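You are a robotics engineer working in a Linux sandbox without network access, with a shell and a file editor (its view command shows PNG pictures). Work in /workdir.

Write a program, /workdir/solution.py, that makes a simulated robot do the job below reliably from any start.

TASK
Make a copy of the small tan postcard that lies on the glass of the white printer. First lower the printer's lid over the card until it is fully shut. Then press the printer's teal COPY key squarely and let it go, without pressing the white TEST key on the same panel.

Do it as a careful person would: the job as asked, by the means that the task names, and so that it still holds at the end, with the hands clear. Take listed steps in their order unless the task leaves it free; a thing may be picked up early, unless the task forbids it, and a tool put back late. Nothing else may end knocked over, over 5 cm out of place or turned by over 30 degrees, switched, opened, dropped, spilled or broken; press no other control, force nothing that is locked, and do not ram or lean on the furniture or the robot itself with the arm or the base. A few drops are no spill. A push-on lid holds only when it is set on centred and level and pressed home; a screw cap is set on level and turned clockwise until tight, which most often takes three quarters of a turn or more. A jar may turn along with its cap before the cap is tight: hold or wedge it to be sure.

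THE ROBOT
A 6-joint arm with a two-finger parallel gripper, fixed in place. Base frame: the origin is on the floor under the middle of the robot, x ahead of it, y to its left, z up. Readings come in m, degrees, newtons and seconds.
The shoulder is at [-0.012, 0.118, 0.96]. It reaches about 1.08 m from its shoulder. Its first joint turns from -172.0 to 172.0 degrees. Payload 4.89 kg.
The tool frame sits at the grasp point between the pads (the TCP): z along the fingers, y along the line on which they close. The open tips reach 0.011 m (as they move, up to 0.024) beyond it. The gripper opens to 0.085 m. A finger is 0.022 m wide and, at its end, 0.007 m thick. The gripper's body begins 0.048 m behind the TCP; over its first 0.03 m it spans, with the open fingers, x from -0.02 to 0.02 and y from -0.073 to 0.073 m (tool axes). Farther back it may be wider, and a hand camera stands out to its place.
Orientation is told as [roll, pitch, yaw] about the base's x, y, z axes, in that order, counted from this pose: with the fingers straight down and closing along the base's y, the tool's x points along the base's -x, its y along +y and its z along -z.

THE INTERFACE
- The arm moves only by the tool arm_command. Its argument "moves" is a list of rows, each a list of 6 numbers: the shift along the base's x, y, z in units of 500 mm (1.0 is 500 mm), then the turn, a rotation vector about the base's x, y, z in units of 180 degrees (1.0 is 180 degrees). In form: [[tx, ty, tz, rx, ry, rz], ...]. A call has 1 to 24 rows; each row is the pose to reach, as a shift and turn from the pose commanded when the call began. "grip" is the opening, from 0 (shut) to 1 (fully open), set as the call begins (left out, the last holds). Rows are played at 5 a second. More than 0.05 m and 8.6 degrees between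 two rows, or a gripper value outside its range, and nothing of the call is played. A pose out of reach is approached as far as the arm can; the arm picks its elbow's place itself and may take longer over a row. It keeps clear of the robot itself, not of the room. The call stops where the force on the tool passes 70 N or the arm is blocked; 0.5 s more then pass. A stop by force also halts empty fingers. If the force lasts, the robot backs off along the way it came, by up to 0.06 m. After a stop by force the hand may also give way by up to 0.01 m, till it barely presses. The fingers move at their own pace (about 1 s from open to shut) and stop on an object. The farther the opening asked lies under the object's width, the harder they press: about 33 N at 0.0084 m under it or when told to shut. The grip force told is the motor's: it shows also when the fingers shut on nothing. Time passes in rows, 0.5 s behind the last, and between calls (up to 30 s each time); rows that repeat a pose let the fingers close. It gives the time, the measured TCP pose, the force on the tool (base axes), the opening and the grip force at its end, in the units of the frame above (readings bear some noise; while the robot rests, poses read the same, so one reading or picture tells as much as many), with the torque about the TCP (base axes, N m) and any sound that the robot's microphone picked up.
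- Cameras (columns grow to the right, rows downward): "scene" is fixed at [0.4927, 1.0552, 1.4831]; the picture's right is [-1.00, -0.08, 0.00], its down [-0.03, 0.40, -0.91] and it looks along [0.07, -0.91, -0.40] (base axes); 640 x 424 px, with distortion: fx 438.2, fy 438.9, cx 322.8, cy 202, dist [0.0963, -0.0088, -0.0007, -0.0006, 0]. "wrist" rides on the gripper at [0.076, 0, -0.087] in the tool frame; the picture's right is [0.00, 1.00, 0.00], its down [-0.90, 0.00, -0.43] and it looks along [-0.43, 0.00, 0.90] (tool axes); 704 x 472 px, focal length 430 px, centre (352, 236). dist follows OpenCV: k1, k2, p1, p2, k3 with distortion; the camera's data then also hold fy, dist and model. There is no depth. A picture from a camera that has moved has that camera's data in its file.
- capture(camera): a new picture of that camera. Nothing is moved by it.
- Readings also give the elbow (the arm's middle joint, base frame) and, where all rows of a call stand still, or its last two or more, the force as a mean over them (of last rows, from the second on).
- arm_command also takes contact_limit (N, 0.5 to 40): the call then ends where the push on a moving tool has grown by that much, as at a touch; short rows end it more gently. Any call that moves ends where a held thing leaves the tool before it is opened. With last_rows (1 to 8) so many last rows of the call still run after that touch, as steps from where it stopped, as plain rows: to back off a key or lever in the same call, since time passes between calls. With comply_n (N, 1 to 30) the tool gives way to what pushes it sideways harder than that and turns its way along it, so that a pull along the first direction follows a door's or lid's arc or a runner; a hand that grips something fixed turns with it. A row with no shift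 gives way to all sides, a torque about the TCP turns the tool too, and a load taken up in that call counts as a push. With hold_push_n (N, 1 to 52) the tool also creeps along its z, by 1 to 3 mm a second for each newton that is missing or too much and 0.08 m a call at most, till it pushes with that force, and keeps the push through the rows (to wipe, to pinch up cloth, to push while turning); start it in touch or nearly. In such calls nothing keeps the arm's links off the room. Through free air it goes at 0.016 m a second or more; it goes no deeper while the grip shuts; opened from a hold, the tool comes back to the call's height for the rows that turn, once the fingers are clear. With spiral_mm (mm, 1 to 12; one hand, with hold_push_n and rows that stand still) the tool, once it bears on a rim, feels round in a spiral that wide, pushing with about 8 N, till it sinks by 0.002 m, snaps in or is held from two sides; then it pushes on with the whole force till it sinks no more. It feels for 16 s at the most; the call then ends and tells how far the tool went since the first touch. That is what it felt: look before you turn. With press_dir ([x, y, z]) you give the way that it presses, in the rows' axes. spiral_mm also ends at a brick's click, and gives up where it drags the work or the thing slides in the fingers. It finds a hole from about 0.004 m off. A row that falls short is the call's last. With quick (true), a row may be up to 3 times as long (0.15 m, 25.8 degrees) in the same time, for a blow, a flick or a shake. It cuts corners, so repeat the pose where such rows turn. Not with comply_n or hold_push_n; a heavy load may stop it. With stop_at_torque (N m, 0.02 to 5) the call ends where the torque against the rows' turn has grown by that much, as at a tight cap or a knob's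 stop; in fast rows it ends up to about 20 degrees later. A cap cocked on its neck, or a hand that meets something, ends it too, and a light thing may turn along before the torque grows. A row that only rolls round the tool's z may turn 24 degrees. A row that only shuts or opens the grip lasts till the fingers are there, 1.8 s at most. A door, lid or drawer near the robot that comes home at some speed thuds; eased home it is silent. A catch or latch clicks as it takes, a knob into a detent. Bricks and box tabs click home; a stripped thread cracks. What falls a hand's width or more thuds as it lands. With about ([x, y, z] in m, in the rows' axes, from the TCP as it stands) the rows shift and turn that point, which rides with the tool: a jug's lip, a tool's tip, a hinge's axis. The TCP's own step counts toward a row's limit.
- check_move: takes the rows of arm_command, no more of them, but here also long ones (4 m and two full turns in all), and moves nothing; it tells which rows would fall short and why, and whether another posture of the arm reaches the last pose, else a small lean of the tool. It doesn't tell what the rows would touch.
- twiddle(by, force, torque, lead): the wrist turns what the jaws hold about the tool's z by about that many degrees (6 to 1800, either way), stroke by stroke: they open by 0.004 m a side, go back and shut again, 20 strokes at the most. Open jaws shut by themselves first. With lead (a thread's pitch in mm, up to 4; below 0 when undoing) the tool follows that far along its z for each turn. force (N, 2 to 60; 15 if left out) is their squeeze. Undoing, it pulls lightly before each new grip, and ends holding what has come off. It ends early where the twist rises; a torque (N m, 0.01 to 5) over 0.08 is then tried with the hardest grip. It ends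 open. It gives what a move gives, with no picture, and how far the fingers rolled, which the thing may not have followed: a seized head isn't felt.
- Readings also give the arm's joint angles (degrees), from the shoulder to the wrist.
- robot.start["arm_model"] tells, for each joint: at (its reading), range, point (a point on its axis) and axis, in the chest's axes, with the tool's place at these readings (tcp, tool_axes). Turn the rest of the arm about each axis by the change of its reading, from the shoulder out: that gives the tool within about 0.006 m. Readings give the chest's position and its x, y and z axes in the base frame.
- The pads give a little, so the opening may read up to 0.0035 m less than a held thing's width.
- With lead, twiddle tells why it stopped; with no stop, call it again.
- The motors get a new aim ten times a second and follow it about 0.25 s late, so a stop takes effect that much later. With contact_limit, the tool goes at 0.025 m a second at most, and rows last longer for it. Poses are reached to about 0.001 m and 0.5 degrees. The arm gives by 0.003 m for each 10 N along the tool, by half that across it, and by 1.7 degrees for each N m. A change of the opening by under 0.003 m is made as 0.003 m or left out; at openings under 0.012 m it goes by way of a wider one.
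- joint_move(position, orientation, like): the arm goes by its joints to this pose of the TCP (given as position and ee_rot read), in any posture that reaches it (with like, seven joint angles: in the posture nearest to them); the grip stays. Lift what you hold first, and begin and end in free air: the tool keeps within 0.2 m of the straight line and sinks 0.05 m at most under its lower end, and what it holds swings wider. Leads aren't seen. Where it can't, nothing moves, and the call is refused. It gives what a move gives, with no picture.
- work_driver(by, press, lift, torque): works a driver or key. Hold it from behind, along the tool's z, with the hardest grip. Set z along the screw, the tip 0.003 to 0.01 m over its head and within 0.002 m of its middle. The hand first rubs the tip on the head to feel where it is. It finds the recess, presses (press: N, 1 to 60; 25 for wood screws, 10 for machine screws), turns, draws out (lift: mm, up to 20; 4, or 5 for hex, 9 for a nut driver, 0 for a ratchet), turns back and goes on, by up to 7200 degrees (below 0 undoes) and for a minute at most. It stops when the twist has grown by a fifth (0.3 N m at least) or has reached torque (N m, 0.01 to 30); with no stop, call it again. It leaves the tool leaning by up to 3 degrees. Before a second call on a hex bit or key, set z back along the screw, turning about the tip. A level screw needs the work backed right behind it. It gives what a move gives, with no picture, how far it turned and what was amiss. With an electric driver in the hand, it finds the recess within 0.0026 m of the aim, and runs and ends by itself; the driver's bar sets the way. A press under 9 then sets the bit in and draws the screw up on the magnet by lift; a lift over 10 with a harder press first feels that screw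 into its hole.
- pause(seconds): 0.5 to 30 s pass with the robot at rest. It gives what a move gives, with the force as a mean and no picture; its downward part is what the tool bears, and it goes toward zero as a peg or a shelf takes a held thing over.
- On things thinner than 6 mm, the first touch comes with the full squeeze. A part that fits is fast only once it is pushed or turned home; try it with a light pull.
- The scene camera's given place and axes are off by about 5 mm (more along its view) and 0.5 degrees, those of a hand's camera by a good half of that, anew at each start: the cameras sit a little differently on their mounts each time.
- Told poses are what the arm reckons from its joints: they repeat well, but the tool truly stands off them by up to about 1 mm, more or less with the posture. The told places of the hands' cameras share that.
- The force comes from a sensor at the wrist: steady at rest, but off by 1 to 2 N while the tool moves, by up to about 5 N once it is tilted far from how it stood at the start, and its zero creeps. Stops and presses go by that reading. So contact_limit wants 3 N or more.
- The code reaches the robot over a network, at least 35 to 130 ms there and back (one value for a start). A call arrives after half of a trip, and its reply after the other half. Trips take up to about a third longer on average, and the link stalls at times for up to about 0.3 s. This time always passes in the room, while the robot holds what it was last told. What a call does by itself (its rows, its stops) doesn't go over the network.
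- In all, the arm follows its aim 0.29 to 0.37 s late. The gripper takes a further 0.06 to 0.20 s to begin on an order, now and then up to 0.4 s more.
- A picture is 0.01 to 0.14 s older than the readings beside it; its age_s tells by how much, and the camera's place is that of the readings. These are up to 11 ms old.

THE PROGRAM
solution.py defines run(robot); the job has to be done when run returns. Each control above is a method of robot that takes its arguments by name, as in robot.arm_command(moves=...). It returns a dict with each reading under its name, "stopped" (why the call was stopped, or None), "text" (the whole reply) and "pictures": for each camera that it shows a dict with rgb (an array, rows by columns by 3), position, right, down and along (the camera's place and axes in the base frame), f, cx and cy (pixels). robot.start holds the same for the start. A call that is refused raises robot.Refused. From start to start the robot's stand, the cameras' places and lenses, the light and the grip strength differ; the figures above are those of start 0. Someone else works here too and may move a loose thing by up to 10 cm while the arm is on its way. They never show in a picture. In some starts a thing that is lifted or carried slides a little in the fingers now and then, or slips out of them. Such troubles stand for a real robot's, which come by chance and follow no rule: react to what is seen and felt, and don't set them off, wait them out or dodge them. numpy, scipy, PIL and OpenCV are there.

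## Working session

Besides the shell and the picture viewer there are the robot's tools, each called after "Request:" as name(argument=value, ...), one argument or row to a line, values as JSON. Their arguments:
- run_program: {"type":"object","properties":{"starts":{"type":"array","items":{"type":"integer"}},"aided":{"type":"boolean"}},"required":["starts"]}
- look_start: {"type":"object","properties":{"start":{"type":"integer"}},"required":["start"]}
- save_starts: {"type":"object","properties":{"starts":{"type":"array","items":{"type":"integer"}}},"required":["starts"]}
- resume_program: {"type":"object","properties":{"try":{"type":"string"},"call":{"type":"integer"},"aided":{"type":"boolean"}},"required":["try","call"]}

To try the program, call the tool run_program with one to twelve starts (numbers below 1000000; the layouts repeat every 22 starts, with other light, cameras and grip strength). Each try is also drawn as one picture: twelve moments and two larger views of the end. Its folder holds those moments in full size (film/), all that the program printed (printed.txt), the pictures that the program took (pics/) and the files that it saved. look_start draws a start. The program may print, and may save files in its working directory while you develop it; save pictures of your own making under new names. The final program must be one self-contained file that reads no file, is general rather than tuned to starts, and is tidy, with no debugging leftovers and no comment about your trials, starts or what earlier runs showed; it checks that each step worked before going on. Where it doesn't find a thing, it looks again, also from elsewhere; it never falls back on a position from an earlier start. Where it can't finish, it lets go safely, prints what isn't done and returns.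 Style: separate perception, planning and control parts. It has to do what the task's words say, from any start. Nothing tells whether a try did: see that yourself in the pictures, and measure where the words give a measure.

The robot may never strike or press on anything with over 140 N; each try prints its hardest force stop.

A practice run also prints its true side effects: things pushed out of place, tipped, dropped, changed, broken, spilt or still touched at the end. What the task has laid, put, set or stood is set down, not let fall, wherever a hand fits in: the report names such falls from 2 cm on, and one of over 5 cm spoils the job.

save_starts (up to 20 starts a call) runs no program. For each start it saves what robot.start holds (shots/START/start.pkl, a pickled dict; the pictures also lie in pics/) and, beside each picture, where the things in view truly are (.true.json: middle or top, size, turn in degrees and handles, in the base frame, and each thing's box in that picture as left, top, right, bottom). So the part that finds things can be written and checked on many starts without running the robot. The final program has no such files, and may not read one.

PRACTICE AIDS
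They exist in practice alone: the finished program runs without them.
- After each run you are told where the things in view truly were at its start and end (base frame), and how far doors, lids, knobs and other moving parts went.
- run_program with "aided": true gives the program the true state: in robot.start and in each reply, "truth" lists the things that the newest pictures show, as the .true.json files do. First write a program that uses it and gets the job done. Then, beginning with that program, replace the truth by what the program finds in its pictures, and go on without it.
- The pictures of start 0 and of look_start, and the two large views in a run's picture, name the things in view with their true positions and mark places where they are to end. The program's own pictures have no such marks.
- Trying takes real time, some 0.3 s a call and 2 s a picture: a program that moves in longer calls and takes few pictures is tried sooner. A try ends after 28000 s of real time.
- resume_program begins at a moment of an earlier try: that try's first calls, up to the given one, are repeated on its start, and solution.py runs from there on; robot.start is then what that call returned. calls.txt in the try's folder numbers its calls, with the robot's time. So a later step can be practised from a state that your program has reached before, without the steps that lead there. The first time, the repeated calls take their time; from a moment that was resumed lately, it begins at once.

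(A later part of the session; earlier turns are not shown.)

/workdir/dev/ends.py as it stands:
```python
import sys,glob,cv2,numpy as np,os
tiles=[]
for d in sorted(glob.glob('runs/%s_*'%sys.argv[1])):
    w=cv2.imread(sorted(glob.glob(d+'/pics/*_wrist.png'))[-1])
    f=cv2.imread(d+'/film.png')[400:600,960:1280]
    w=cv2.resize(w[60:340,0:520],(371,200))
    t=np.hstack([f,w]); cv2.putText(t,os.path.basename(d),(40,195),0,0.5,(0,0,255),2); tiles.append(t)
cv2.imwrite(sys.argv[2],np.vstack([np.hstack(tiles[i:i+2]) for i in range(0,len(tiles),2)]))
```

View /workdir/dev/out.png

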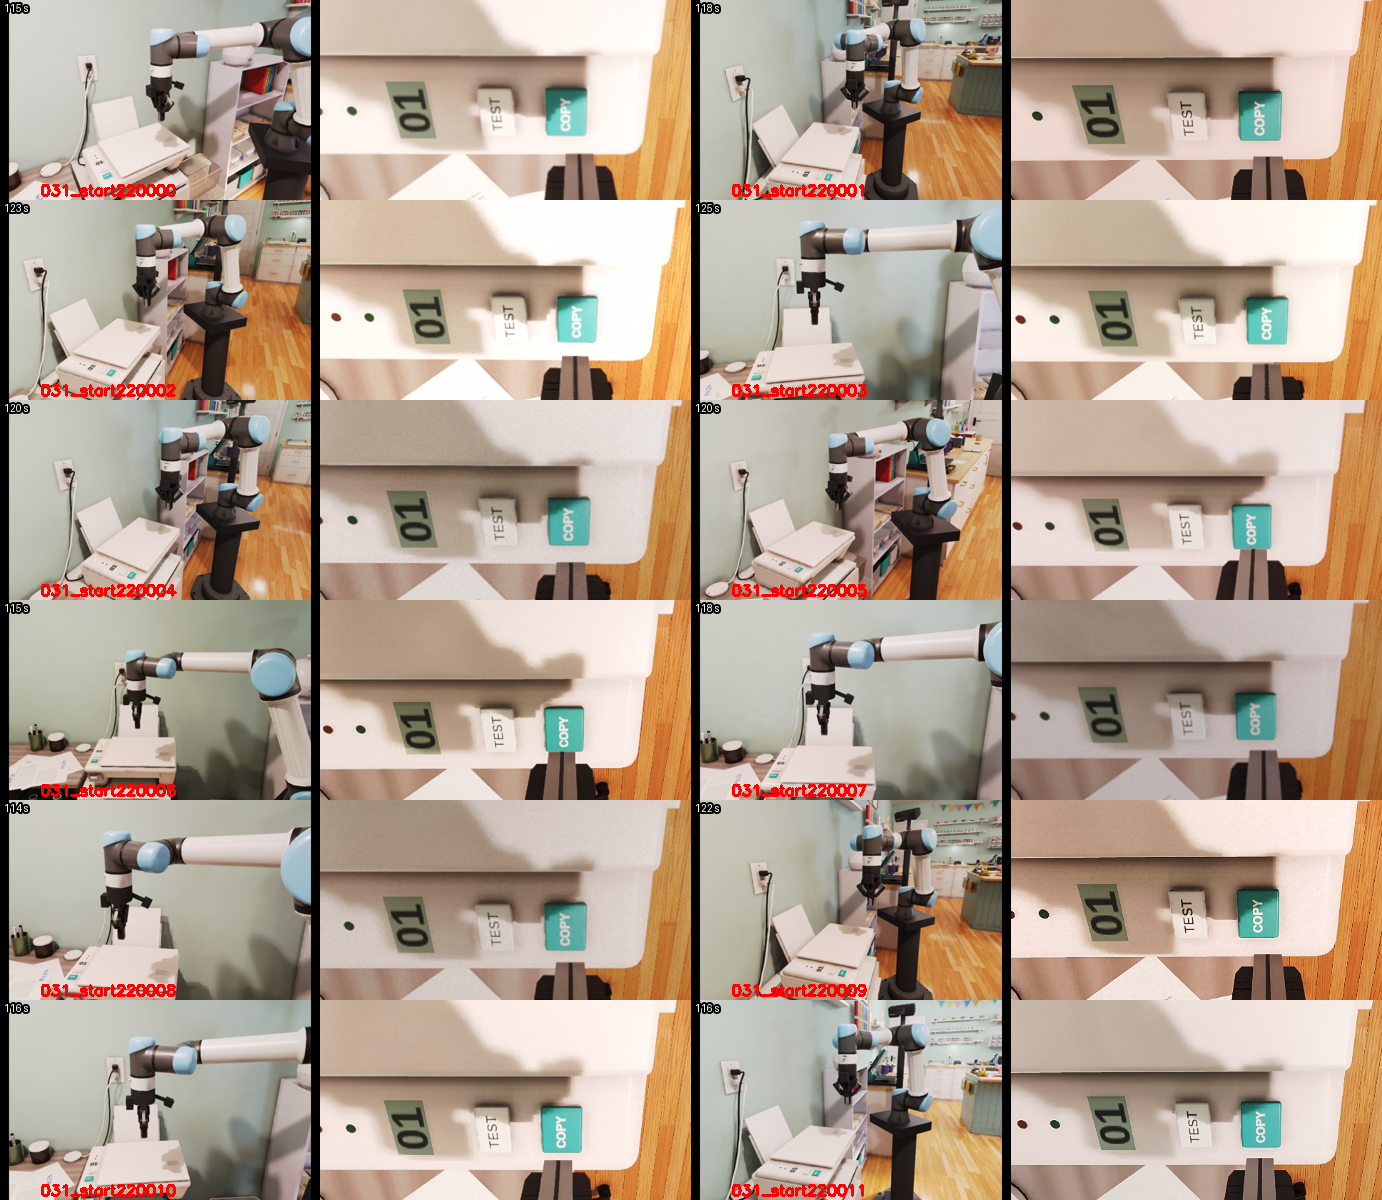

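Request:
run_program(
  starts=[220012,220013,220014,220015,220016,220017,220018,220019,220020,220021,531441,899999],
  aided=false,
)

```text
start 220012: the program ran to its end; ended at 119 s after 66 calls; force stops 0; side effects: none; picture: runs/032_start220012/film.png
truly, at the start (base frame, m): printer lid middle [0.808, 0.171, 1.005], turned to 85.0 degrees (shut 0.0, open 85.0); printer copy key middle [0.806, 0.46, 0.868], slid to -0.0 (shut 0.0, open 0.002); printer test page key middle [0.834, 0.431, 0.868], slid to -0.0 (shut 0.0, open 0.002); diffuser dome middle [0.257, -0.394, 1.257], turned -135.0 degrees; scent diffuser middle [0.257, -0.394, 1.161], turned -135.0 degrees
truly, at the end (base frame, m): printer lid middle [0.724, 0.255, 0.875], turned to -0.0 degrees (shut 0.0, open 85.0); printer copy key middle [0.806, 0.46, 0.868], slid to -0.0 (shut 0.0, open 0.002); printer test page key middle [0.834, 0.431, 0.868], slid to -0.0 (shut 0.0, open 0.002); printer middle [0.776, 0.25, 0.835], turned -135.0 degrees; printer ink door middle [0.785, 0.474, 0.795], turned to 0.1 degrees (shut 0.0, open 70.0); printer paper stack middle [0.893, 0.133, 0.886], turned -135.0 degrees
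truly, parts that move: printer lid turns from 0 (shut) to 85 (open) degrees: 85 at the start, -0 to 85 on the way, -0 at the end; printer copy key slides from 0 (shut) to 2 (open) mm: -0 at the start, -0 to 2.5 on the way, -0 at the end; printer test page key slides from 0 (shut) to 2 (open) mm: -0 at the start, -0 to -0 on the way, -0 at the end; printer ink door turns from 0 (shut) to 70 (open) degrees: 0 at the start, 0 to 0.1 on the way, 0.1 at the end; upper filing drawer slides from 0 (shut) to 317 (open) mm: 0 at the start, 0 to 0 on the way, 0 at the end
Done: the lid is shut over the card and COPY was pressed once.

start 220013: the program ran to its end; ended at 117 s after 64 calls; force stops 0; side effects: none; picture: runs/032_start220013/film.png
truly, at the start (base frame, m): printer lid middle [0.773, 0.136, 1.005], turned to 85.0 degrees (shut 0.0, open 85.0); printer copy key middle [0.771, 0.425, 0.868], slid to -0.0 (shut 0.0, open 0.002); printer test page key middle [0.799, 0.396, 0.868], slid to -0.0 (shut 0.0, open 0.002); diffuser dome middle [0.221, -0.429, 1.257], turned -135.0 degrees; scent diffuser middle [0.221, -0.429, 1.161], turned -135.0 degrees
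truly, at the end (base frame, m): printer lid middle [0.689, 0.22, 0.875], turned to -0.0 degrees (shut 0.0, open 85.0); printer copy key middle [0.771, 0.425, 0.868], slid to -0.0 (shut 0.0, open 0.002); printer test page key middle [0.799, 0.396, 0.868], slid to -0.0 (shut 0.0, open 0.002); printer middle [0.74, 0.215, 0.835], turned -135.0 degrees; printer ink door middle [0.75, 0.439, 0.795], turned to 0.1 degrees (shut 0.0, open 70.0); printer paper stack middle [0.857, 0.098, 0.886], turned -135.0 degrees; phone charging pad cord middle [0.996, 0.198, 0.955]
truly, parts that move: printer lid turns from 0 (shut) to 85 (open) degrees: 85 at the start, -0 to 85 on the way, -0 at the end; printer copy key slides from 0 (shut) to 2 (open) mm: -0 at the start, -0 to 2.5 on the way, -0 at the end; printer test page key slides from 0 (shut) to 2 (open) mm: -0 at the start, -0 to -0 on the way, -0 at the end; printer ink door turns from 0 (shut) to 70 (open) degrees: 0 at the start, 0 to 0.1 on the way, 0.1 at the end; upper filing drawer slides from 0 (shut) to 317 (open) mm: 0 at the start, 0 to 0 on the way, 0 at the end
Done: the lid is shut over the card and COPY was pressed once.

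start 220014: the program ran to its end; ended at 112 s after 62 calls; force stops 0; side effects: none; picture: runs/032_start220014/film.png
truly, at the start (base frame, m): printer lid middle [0.808, 0.1, 1.005], turned to 85.0 degrees (shut 0.0, open 85.0); printer copy key middle [0.806, 0.389, 0.868], slid to -0.0 (shut 0.0, open 0.002); printer test page key middle [0.834, 0.361, 0.868], slid to -0.0 (shut 0.0, open 0.002)
truly, at the end (base frame, m): printer lid middle [0.724, 0.185, 0.875], turned to -0.0 degrees (shut 0.0, open 85.0); printer copy key middle [0.806, 0.389, 0.868], slid to -0.0 (shut 0.0, open 0.002); printer test page key middle [0.834, 0.361, 0.868], slid to -0.0 (shut 0.0, open 0.002); printer middle [0.776, 0.179, 0.835], turned -135.0 degrees; printer ink door middle [0.785, 0.403, 0.795], turned to 0.1 degrees (shut 0.0, open 70.0); printer paper stack middle [0.893, 0.062, 0.886], turned -135.0 degrees; phone charging pad cord middle [1.031, 0.163, 0.955]
truly, parts that move: printer lid turns from 0 (shut) to 85 (open) degrees: 85 at the start, -0 to 85 on the way, -0 at the end; printer copy key slides from 0 (shut) to 2 (open) mm: -0 at the start, -0 to 2.5 on the way, -0 at the end; printer test page key slides from 0 (shut) to 2 (open) mm: -0 at the start, -0 to -0 on the way, -0 at the end; printer ink door turns from 0 (shut) to 70 (open) degrees: 0 at the start, 0 to 0.1 on the way, 0.1 at the end; upper filing drawer slides from 0 (shut) to 317 (open) mm: 0 at the start, 0 to 0 on the way, 0 at the end
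Done: the lid is shut over the card and COPY was pressed once.

start 220015: the program ran to its end; ended at 115 s after 64 calls; force stops 0; side effects: none; picture: runs/032_start220015/film.png
truly, at the start (base frame, m): printer lid middle [0.773, 0.136, 1.005], turned to 85.0 degrees (shut 0.0, open 85.0); printer copy key middle [0.771, 0.425, 0.868], slid to -0.0 (shut 0.0, open 0.002); printer test page key middle [0.799, 0.396, 0.868], slid to -0.0 (shut 0.0, open 0.002)
truly, at the end (base frame, m): printer lid middle [0.689, 0.22, 0.875], turned to -0.0 degrees (shut 0.0, open 85.0); printer copy key middle [0.771, 0.425, 0.868], slid to -0.0 (shut 0.0, open 0.002); printer test page key middle [0.799, 0.396, 0.868], slid to -0.0 (shut 0.0, open 0.002); printer middle [0.74, 0.215, 0.835], turned -135.0 degrees; printer ink door middle [0.75, 0.439, 0.795], turned to 0.1 degrees (shut 0.0, open 70.0); printer paper stack middle [0.857, 0.098, 0.886], turned -135.0 degrees; phone charging pad cord middle [0.996, 0.198, 0.955]; phone charging pad plug middle [0.972, 0.113, 1.166], turned -135.0 degrees
truly, parts that move: printer lid turns from 0 (shut) to 85 (open) degrees: 85 at the start, -0 to 85 on the way, -0 at the end; printer copy key slides from 0 (shut) to 2 (open) mm: -0 at the start, -0 to 2.5 on the way, -0 at the end; printer test page key slides from 0 (shut) to 2 (open) mm: -0 at the start, -0 to -0 on the way, -0 at the end; printer ink door turns from 0 (shut) to 70 (open) degrees: 0 at the start, 0 to 0.1 on the way, 0.1 at the end; upper filing drawer slides from 0 (shut) to 317 (open) mm: 0 at the start, 0 to 0 on the way, 0 at the end
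Done: the lid is shut over the card and COPY was pressed once.

start 220016: the program ran to its end; ended at 122 s after 65 calls; force stops 0; side effects: none; picture: runs/032_start220016/film.png
truly, at the start (base frame, m): printer lid middle [0.808, 0.1, 1.005], turned to 85.0 degrees (shut 0.0, open 85.0); printer copy key middle [0.806, 0.389, 0.868], slid to -0.0 (shut 0.0, open 0.002); printer test page key middle [0.834, 0.361, 0.868], slid to -0.0 (shut 0.0, open 0.002)
truly, at the end (base frame, m): printer lid middle [0.724, 0.185, 0.875], turned to -0.0 degrees (shut 0.0, open 85.0); printer copy key middle [0.806, 0.389, 0.868], slid to -0.0 (shut 0.0, open 0.002); printer test page key middle [0.834, 0.361, 0.868], slid to -0.0 (shut 0.0, open 0.002); printer middle [0.776, 0.179, 0.835], turned -135.0 degrees; printer ink door middle [0.785, 0.403, 0.795], turned to 0.1 degrees (shut 0.0, open 70.0); printer paper stack middle [0.893, 0.062, 0.886], turned -135.0 degrees; phone charging pad cord middle [1.031, 0.163, 0.955]; phone charging pad plug middle [1.007, 0.078, 1.166], turned -135.0 degrees
truly, parts that move: printer lid turns from 0 (shut) to 85 (open) degrees: 85 at the start, -0 to 85 on the way, -0 at the end; printer copy key slides from 0 (shut) to 2 (open) mm: -0 at the start, -0 to 2.5 on the way, -0 at the end; printer test page key slides from 0 (shut) to 2 (open) mm: -0 at the start, -0 to -0 on the way, -0 at the end; printer ink door turns from 0 (shut) to 70 (open) degrees: 0 at the start, 0 to 0.1 on the way, 0.1 at the end; upper filing drawer slides from 0 (shut) to 317 (open) mm: 0 at the start, 0 to 0 on the way, 0 at the end
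Done: the lid is shut over the card and COPY was pressed once.

start 220017: the program ran to its end; ended at 118 s after 66 calls; force stops 0; side effects: none; picture: runs/032_start220017/film.png
truly, at the start (base frame, m): printer lid middle [0.773, 0.136, 1.005], turned to 85.0 degrees (shut 0.0, open 85.0); printer copy key middle [0.771, 0.425, 0.868], slid to -0.0 (shut 0.0, open 0.002); printer test page key middle [0.799, 0.396, 0.868], slid to -0.0 (shut 0.0, open 0.002); scent diffuser power switch middle [0.157, -0.356, 1.172], slid to 0.0 (shut 0.0, open 0.012)
truly, at the end (base frame, m): printer lid middle [0.689, 0.22, 0.875], turned to -0.0 degrees (shut 0.0, open 85.0); printer copy key middle [0.771, 0.425, 0.868], slid to -0.0 (shut 0.0, open 0.002); printer test page key middle [0.799, 0.396, 0.868], slid to -0.0 (shut 0.0, open 0.002); printer middle [0.74, 0.215, 0.835], turned -135.0 degrees; printer ink door middle [0.75, 0.439, 0.795], turned to 0.1 degrees (shut 0.0, open 70.0); printer paper stack middle [0.857, 0.098, 0.886], turned -135.0 degrees
truly, parts that move: printer lid turns from 0 (shut) to 85 (open) degrees: 85 at the start, -0 to 85 on the way, -0 at the end; printer copy key slides from 0 (shut) to 2 (open) mm: -0 at the start, -0 to 2.5 on the way, -0 at the end; printer test page key slides from 0 (shut) to 2 (open) mm: -0 at the start, -0 to -0 on the way, -0 at the end; scent diffuser power switch slides from 0 (shut) to 12 (open) mm: 0 at the start, 0 to 0 on the way, 0 at the end; printer ink door turns from 0 (shut) to 70 (open) degrees: 0 at the start, 0 to 0.1 on the way, 0.1 at the end; upper filing drawer slides from 0 (shut) to 317 (open) mm: 0 at the start, 0 to 0 on the way, 0 at the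 end
Done: the lid is shut over the card and COPY was pressed once.

start 220018: the program ran to its end; ended at 122 s after 68 calls; force stops 0; side effects: none; picture: runs/032_start220018/film.png
truly, at the start (base frame, m): printer lid middle [0.808, 0.1, 1.005], turned to 85.0 degrees (shut 0.0, open 85.0); printer copy key middle [0.806, 0.389, 0.868], slid to -0.0 (shut 0.0, open 0.002); printer test page key middle [0.834, 0.361, 0.868], slid to -0.0 (shut 0.0, open 0.002)
truly, at the end (base frame, m): printer lid middle [0.724, 0.185, 0.875], turned to -0.0 degrees (shut 0.0, open 85.0); printer copy key middle [0.806, 0.389, 0.868], slid to -0.0 (shut 0.0, open 0.002); printer test page key middle [0.834, 0.361, 0.868], slid to -0.0 (shut 0.0, open 0.002); printer middle [0.776, 0.179, 0.835], turned -135.0 degrees; printer ink door middle [0.785, 0.403, 0.795], turned to 0.1 degrees (shut 0.0, open 70.0); printer paper stack middle [0.893, 0.062, 0.886], turned -135.0 degrees; phone charging pad plug middle [1.007, 0.078, 1.166], turned -135.0 degrees; phone charging pad cord middle [1.031, 0.163, 0.955]
truly, parts that move: printer lid turns from 0 (shut) to 85 (open) degrees: 85 at the start, -0 to 85 on the way, -0 at the end; printer copy key slides from 0 (shut) to 2 (open) mm: -0 at the start, -0 to 2.5 on the way, -0 at the end; printer test page key slides from 0 (shut) to 2 (open) mm: -0 at the start, -0 to -0 on the way, -0 at the end; printer ink door turns from 0 (shut) to 70 (open) degrees: 0 at the start, 0 to 0.1 on the way, 0.1 at the end; upper filing drawer slides from 0 (shut) to 317 (open) mm: 0 at the start, 0 to 0 on the way, 0 at the end
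Done: the lid is shut over the card and COPY was pressed once.

start 220019: the program ran to its end; ended at 117 s after 64 calls; force stops 0; side effects: none; picture: runs/032_start220019/film.png
truly, at the start (base frame, m): printer lid middle [0.773, 0.135, 1.005], turned to 85.0 degrees (shut 0.0, open 85.0); printer copy key middle [0.771, 0.424, 0.868], slid to -0.0 (shut 0.0, open 0.002); printer test page key middle [0.799, 0.396, 0.868], slid to -0.0 (shut 0.0, open 0.002)
truly, at the end (base frame, m): printer lid middle [0.689, 0.22, 0.875], turned to -0.0 degrees (shut 0.0, open 85.0); printer copy key middle [0.771, 0.424, 0.868], slid to -0.0 (shut 0.0, open 0.002); printer test page key middle [0.799, 0.396, 0.868], slid to -0.0 (shut 0.0, open 0.002); printer middle [0.74, 0.214, 0.835], turned -135.0 degrees; printer ink door middle [0.75, 0.438, 0.795], turned to 0.1 degrees (shut 0.0, open 70.0); printer paper stack middle [0.857, 0.097, 0.886], turned -135.0 degrees; phone charging pad plug middle [0.972, 0.113, 1.166], turned -135.0 degrees; phone charging pad cord middle [0.996, 0.198, 0.955]
truly, parts that move: printer lid turns from 0 (shut) to 85 (open) degrees: 85 at the start, -0 to 85 on the way, -0 at the end; printer copy key slides from 0 (shut) to 2 (open) mm: -0 at the start, -0 to 2.5 on the way, -0 at the end; printer test page key slides from 0 (shut) to 2 (open) mm: -0 at the start, -0 to -0 on the way, -0 at the end; printer ink door turns from 0 (shut) to 70 (open) degrees: 0 at the start, 0 to 0.1 on the way, 0.1 at the end; upper filing drawer slides from 0 (shut) to 317 (open) mm: 0 at the start, 0 to 0 on the way, 0 at the end
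Done: the lid is shut over the card and COPY was pressed once.

start 220020: the program ran to its end; ended at 117 s after 66 calls; force stops 0; side effects: none; picture: runs/032_start220020/film.png
truly, at the start (base frame, m): printer lid middle [0.808, 0.1, 1.005], turned to 85.0 degrees (shut 0.0, open 85.0); printer copy key middle [0.806, 0.389, 0.868], slid to -0.0 (shut 0.0, open 0.002); printer test page key middle [0.834, 0.361, 0.868], slid to -0.0 (shut 0.0, open 0.002)
truly, at the end (base frame, m): printer lid middle [0.724, 0.185, 0.875], turned to -0.0 degrees (shut 0.0, open 85.0); printer copy key middle [0.806, 0.389, 0.868], slid to -0.0 (shut 0.0, open 0.002); printer test page key middle [0.834, 0.361, 0.868], slid to -0.0 (shut 0.0, open 0.002); printer middle [0.776, 0.179, 0.835], turned -135.0 degrees; printer ink door middle [0.785, 0.403, 0.795], turned to 0.1 degrees (shut 0.0, open 70.0); printer paper stack middle [0.893, 0.062, 0.886], turned -135.0 degrees
truly, parts that move: printer lid turns from 0 (shut) to 85 (open) degrees: 85 at the start, -0 to 85 on the way, -0 at the end; printer copy key slides from 0 (shut) to 2 (open) mm: -0 at the start, -0 to 2.5 on the way, -0 at the end; printer test page key slides from 0 (shut) to 2 (open) mm: -0 at the start, -0 to -0 on the way, -0 at the end; printer ink door turns from 0 (shut) to 70 (open) degrees: 0 at the start, 0 to 0.1 on the way, 0.1 at the end; upper filing drawer slides from 0 (shut) to 317 (open) mm: 0 at the start, 0 to 0 on the way, 0 at the end
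Done: the lid is shut over the card and COPY was pressed once.

start 220021: the program ran to its end; ended at 111 s after 63 calls; force stops 0; side effects: none; picture: runs/032_start220021/film.png
truly, at the start (base frame, m): printer lid middle [0.808, 0.1, 1.005], turned to 85.0 degrees (shut 0.0, open 85.0); printer copy key middle [0.806, 0.389, 0.868], slid to -0.0 (shut 0.0, open 0.002); printer test page key middle [0.834, 0.361, 0.868], slid to -0.0 (shut 0.0, open 0.002)
truly, at the end (base frame, m): printer lid middle [0.724, 0.185, 0.875], turned to -0.0 degrees (shut 0.0, open 85.0); printer copy key middle [0.806, 0.389, 0.868], slid to -0.0 (shut 0.0, open 0.002); printer test page key middle [0.834, 0.361, 0.868], slid to -0.0 (shut 0.0, open 0.002); printer middle [0.776, 0.179, 0.835], turned -135.0 degrees; printer ink door middle [0.785, 0.403, 0.795], turned to 0.1 degrees (shut 0.0, open 70.0); printer paper stack middle [0.893, 0.062, 0.886], turned -135.0 degrees; phone charging pad cord middle [1.031, 0.163, 0.955]; phone charging pad plug middle [1.007, 0.078, 1.166], turned -135.0 degrees
truly, parts that move: printer lid turns from 0 (shut) to 85 (open) degrees: 85 at the start, -0 to 85 on the way, -0 at the end; printer copy key slides from 0 (shut) to 2 (open) mm: -0 at the start, -0 to 2.5 on the way, -0 at the end; printer test page key slides from 0 (shut) to 2 (open) mm: -0 at the start, -0 to -0 on the way, -0 at the end; printer ink door turns from 0 (shut) to 70 (open) degrees: 0 at the start, 0 to 0.1 on the way, 0.1 at the end; upper filing drawer slides from 0 (shut) to 317 (open) mm: 0 at the start, 0 to 0 on the way, 0 at the end
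Done: the lid is shut over the card and COPY was pressed once.

start 531441: the program ran to its end; ended at 116 s after 66 calls; force stops 0; side effects: none; picture: runs/032_start531441/film.png
truly, at the start (base frame, m): printer lid middle [0.808, 0.171, 1.005], turned to 85.0 degrees (shut 0.0, open 85.0); printer copy key middle [0.806, 0.46, 0.868], slid to -0.0 (shut 0.0, open 0.002); printer test page key middle [0.834, 0.432, 0.868], slid to -0.0 (shut 0.0, open 0.002)
truly, at the end (base frame, m): printer lid middle [0.724, 0.256, 0.875], turned to -0.0 degrees (shut 0.0, open 85.0); printer copy key middle [0.806, 0.46, 0.868], slid to -0.0 (shut 0.0, open 0.002); printer test page key middle [0.834, 0.432, 0.868], slid to -0.0 (shut 0.0, open 0.002); printer middle [0.776, 0.25, 0.835], turned -135.0 degrees; printer ink door middle [0.785, 0.474, 0.795], turned to 0.1 degrees (shut 0.0, open 70.0); printer paper stack middle [0.893, 0.133, 0.886], turned -135.0 degrees
truly, parts that move: printer lid turns from 0 (shut) to 85 (open) degrees: 85 at the start, -0 to 85 on the way, -0 at the end; printer copy key slides from 0 (shut) to 2 (open) mm: -0 at the start, -0 to 2.5 on the way, -0 at the end; printer test page key slides from 0 (shut) to 2 (open) mm: -0 at the start, -0 to -0 on the way, -0 at the end; printer ink door turns from 0 (shut) to 70 (open) degrees: 0 at the start, 0 to 0.1 on the way, 0.1 at the end; upper filing drawer slides from 0 (shut) to 317 (open) mm: 0 at the start, 0 to 0 on the way, 0 at the end
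Done: the lid is shut over the card and COPY was pressed once.

start 899999: the program ran to its end; ended at 121 s after 64 calls; force stops 0; side effects: none; picture: runs/032_start899999/film.png
truly, at the start (base frame, m): printer lid middle [0.773, 0.136, 1.005], turned to 85.0 degrees (shut 0.0, open 85.0); printer copy key middle [0.771, 0.425, 0.868], slid to -0.0 (shut 0.0, open 0.002); printer test page key middle [0.799, 0.396, 0.868], slid to -0.0 (shut 0.0, open 0.002)
truly, at the end (base frame, m): printer lid middle [0.689, 0.22, 0.875], turned to -0.0 degrees (shut 0.0, open 85.0); printer copy key middle [0.771, 0.425, 0.868], slid to -0.0 (shut 0.0, open 0.002); printer test page key middle [0.799, 0.396, 0.868], slid to -0.0 (shut 0.0, open 0.002); printer middle [0.74, 0.215, 0.835], turned -135.0 degrees; printer ink door middle [0.75, 0.439, 0.795], turned to 0.1 degrees (shut 0.0, open 70.0); printer paper stack middle [0.857, 0.098, 0.886], turned -135.0 degrees; phone charging pad cord middle [0.996, 0.198, 0.955]
truly, parts that move: printer lid turns from 0 (shut) to 85 (open) degrees: 85 at the start, -0 to 85 on the way, -0 at the end; printer copy key slides from 0 (shut) to 2 (open) mm: -0 at the start, -0 to 2.5 on the way, -0 at the end; printer test page key slides from 0 (shut) to 2 (open) mm: -0 at the start, -0 to -0 on the way, -0 at the end; printer ink door turns from 0 (shut) to 70 (open) degrees: 0 at the start, 0 to 0.1 on the way, 0.1 at the end; upper filing drawer slides from 0 (shut) to 317 (open) mm: 0 at the start, 0 to 0 on the way, 0 at the end
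Done: the lid is shut over the card and COPY was pressed once.
```

```bash
cd /workdir && python3 dev/ends.py 032 dev/out2.png && cmp main.py solution.py && echo same && grep -nE "open\(|pickle|truth|import " solution.py; python3 -m pyflakes solution.py 2>&1 | head
```

```text
same
7:from dataclasses import dataclass, replace
9:import cv2
10:import numpy as np
11:from scipy.optimize import least_squares
12:from scipy.spatial.transform import Rotation
python3.13: No module named pyflakes
```

View /workdir/dev/out2.png

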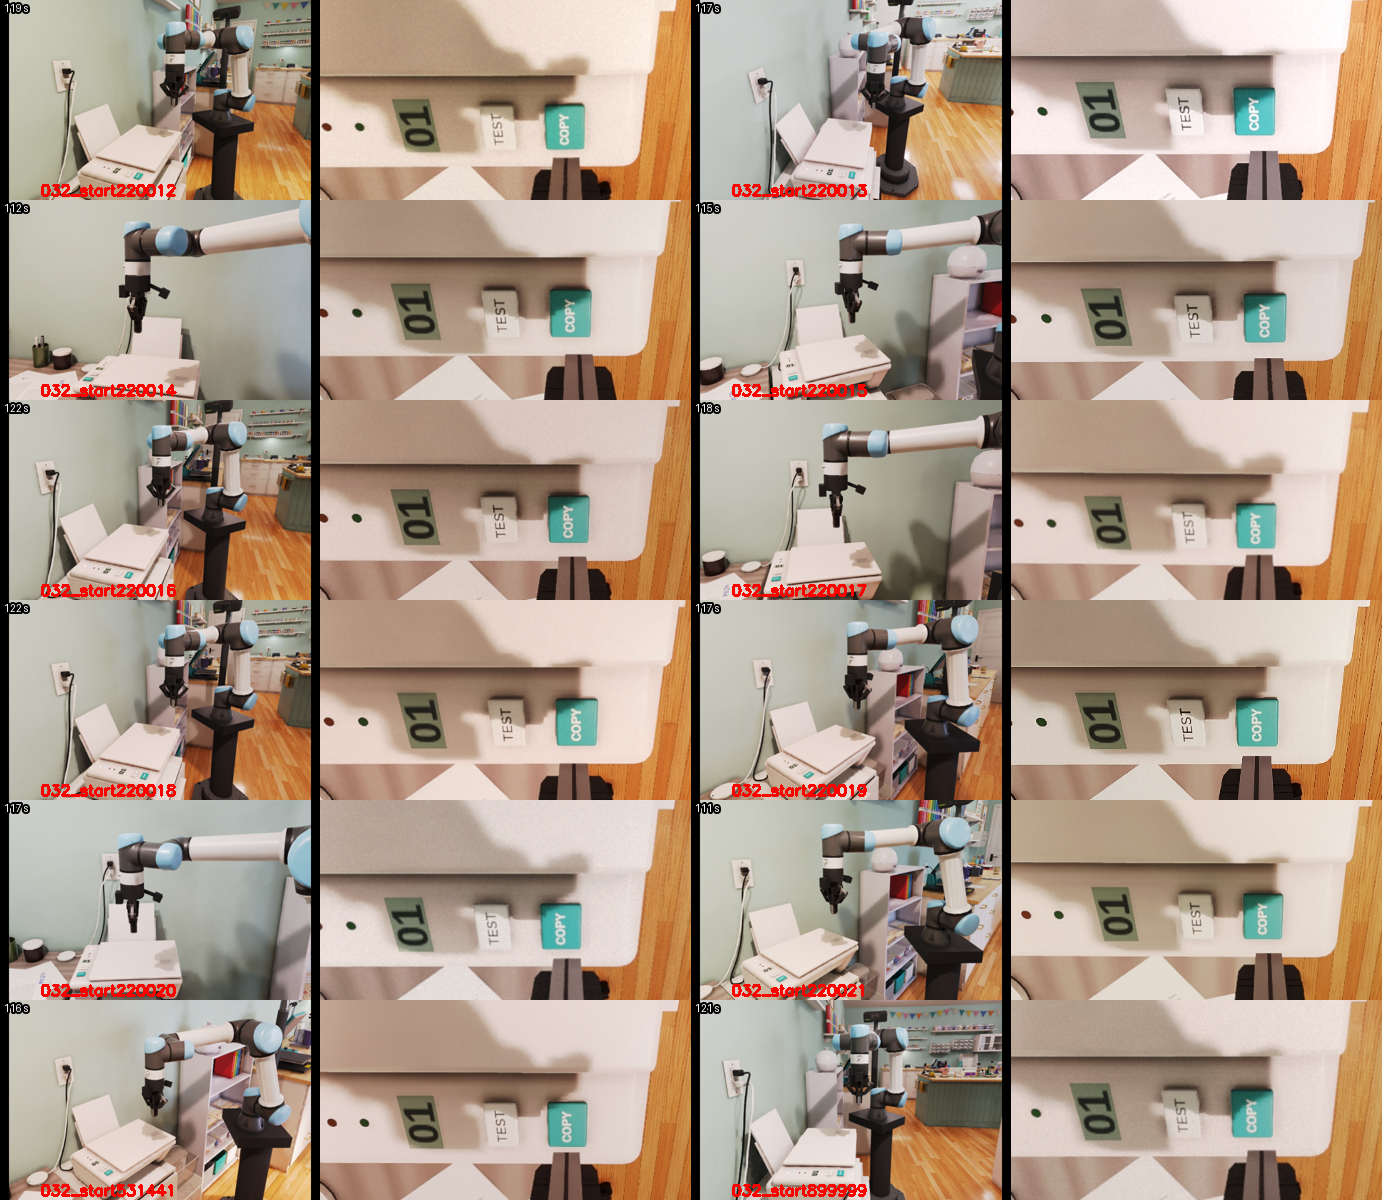

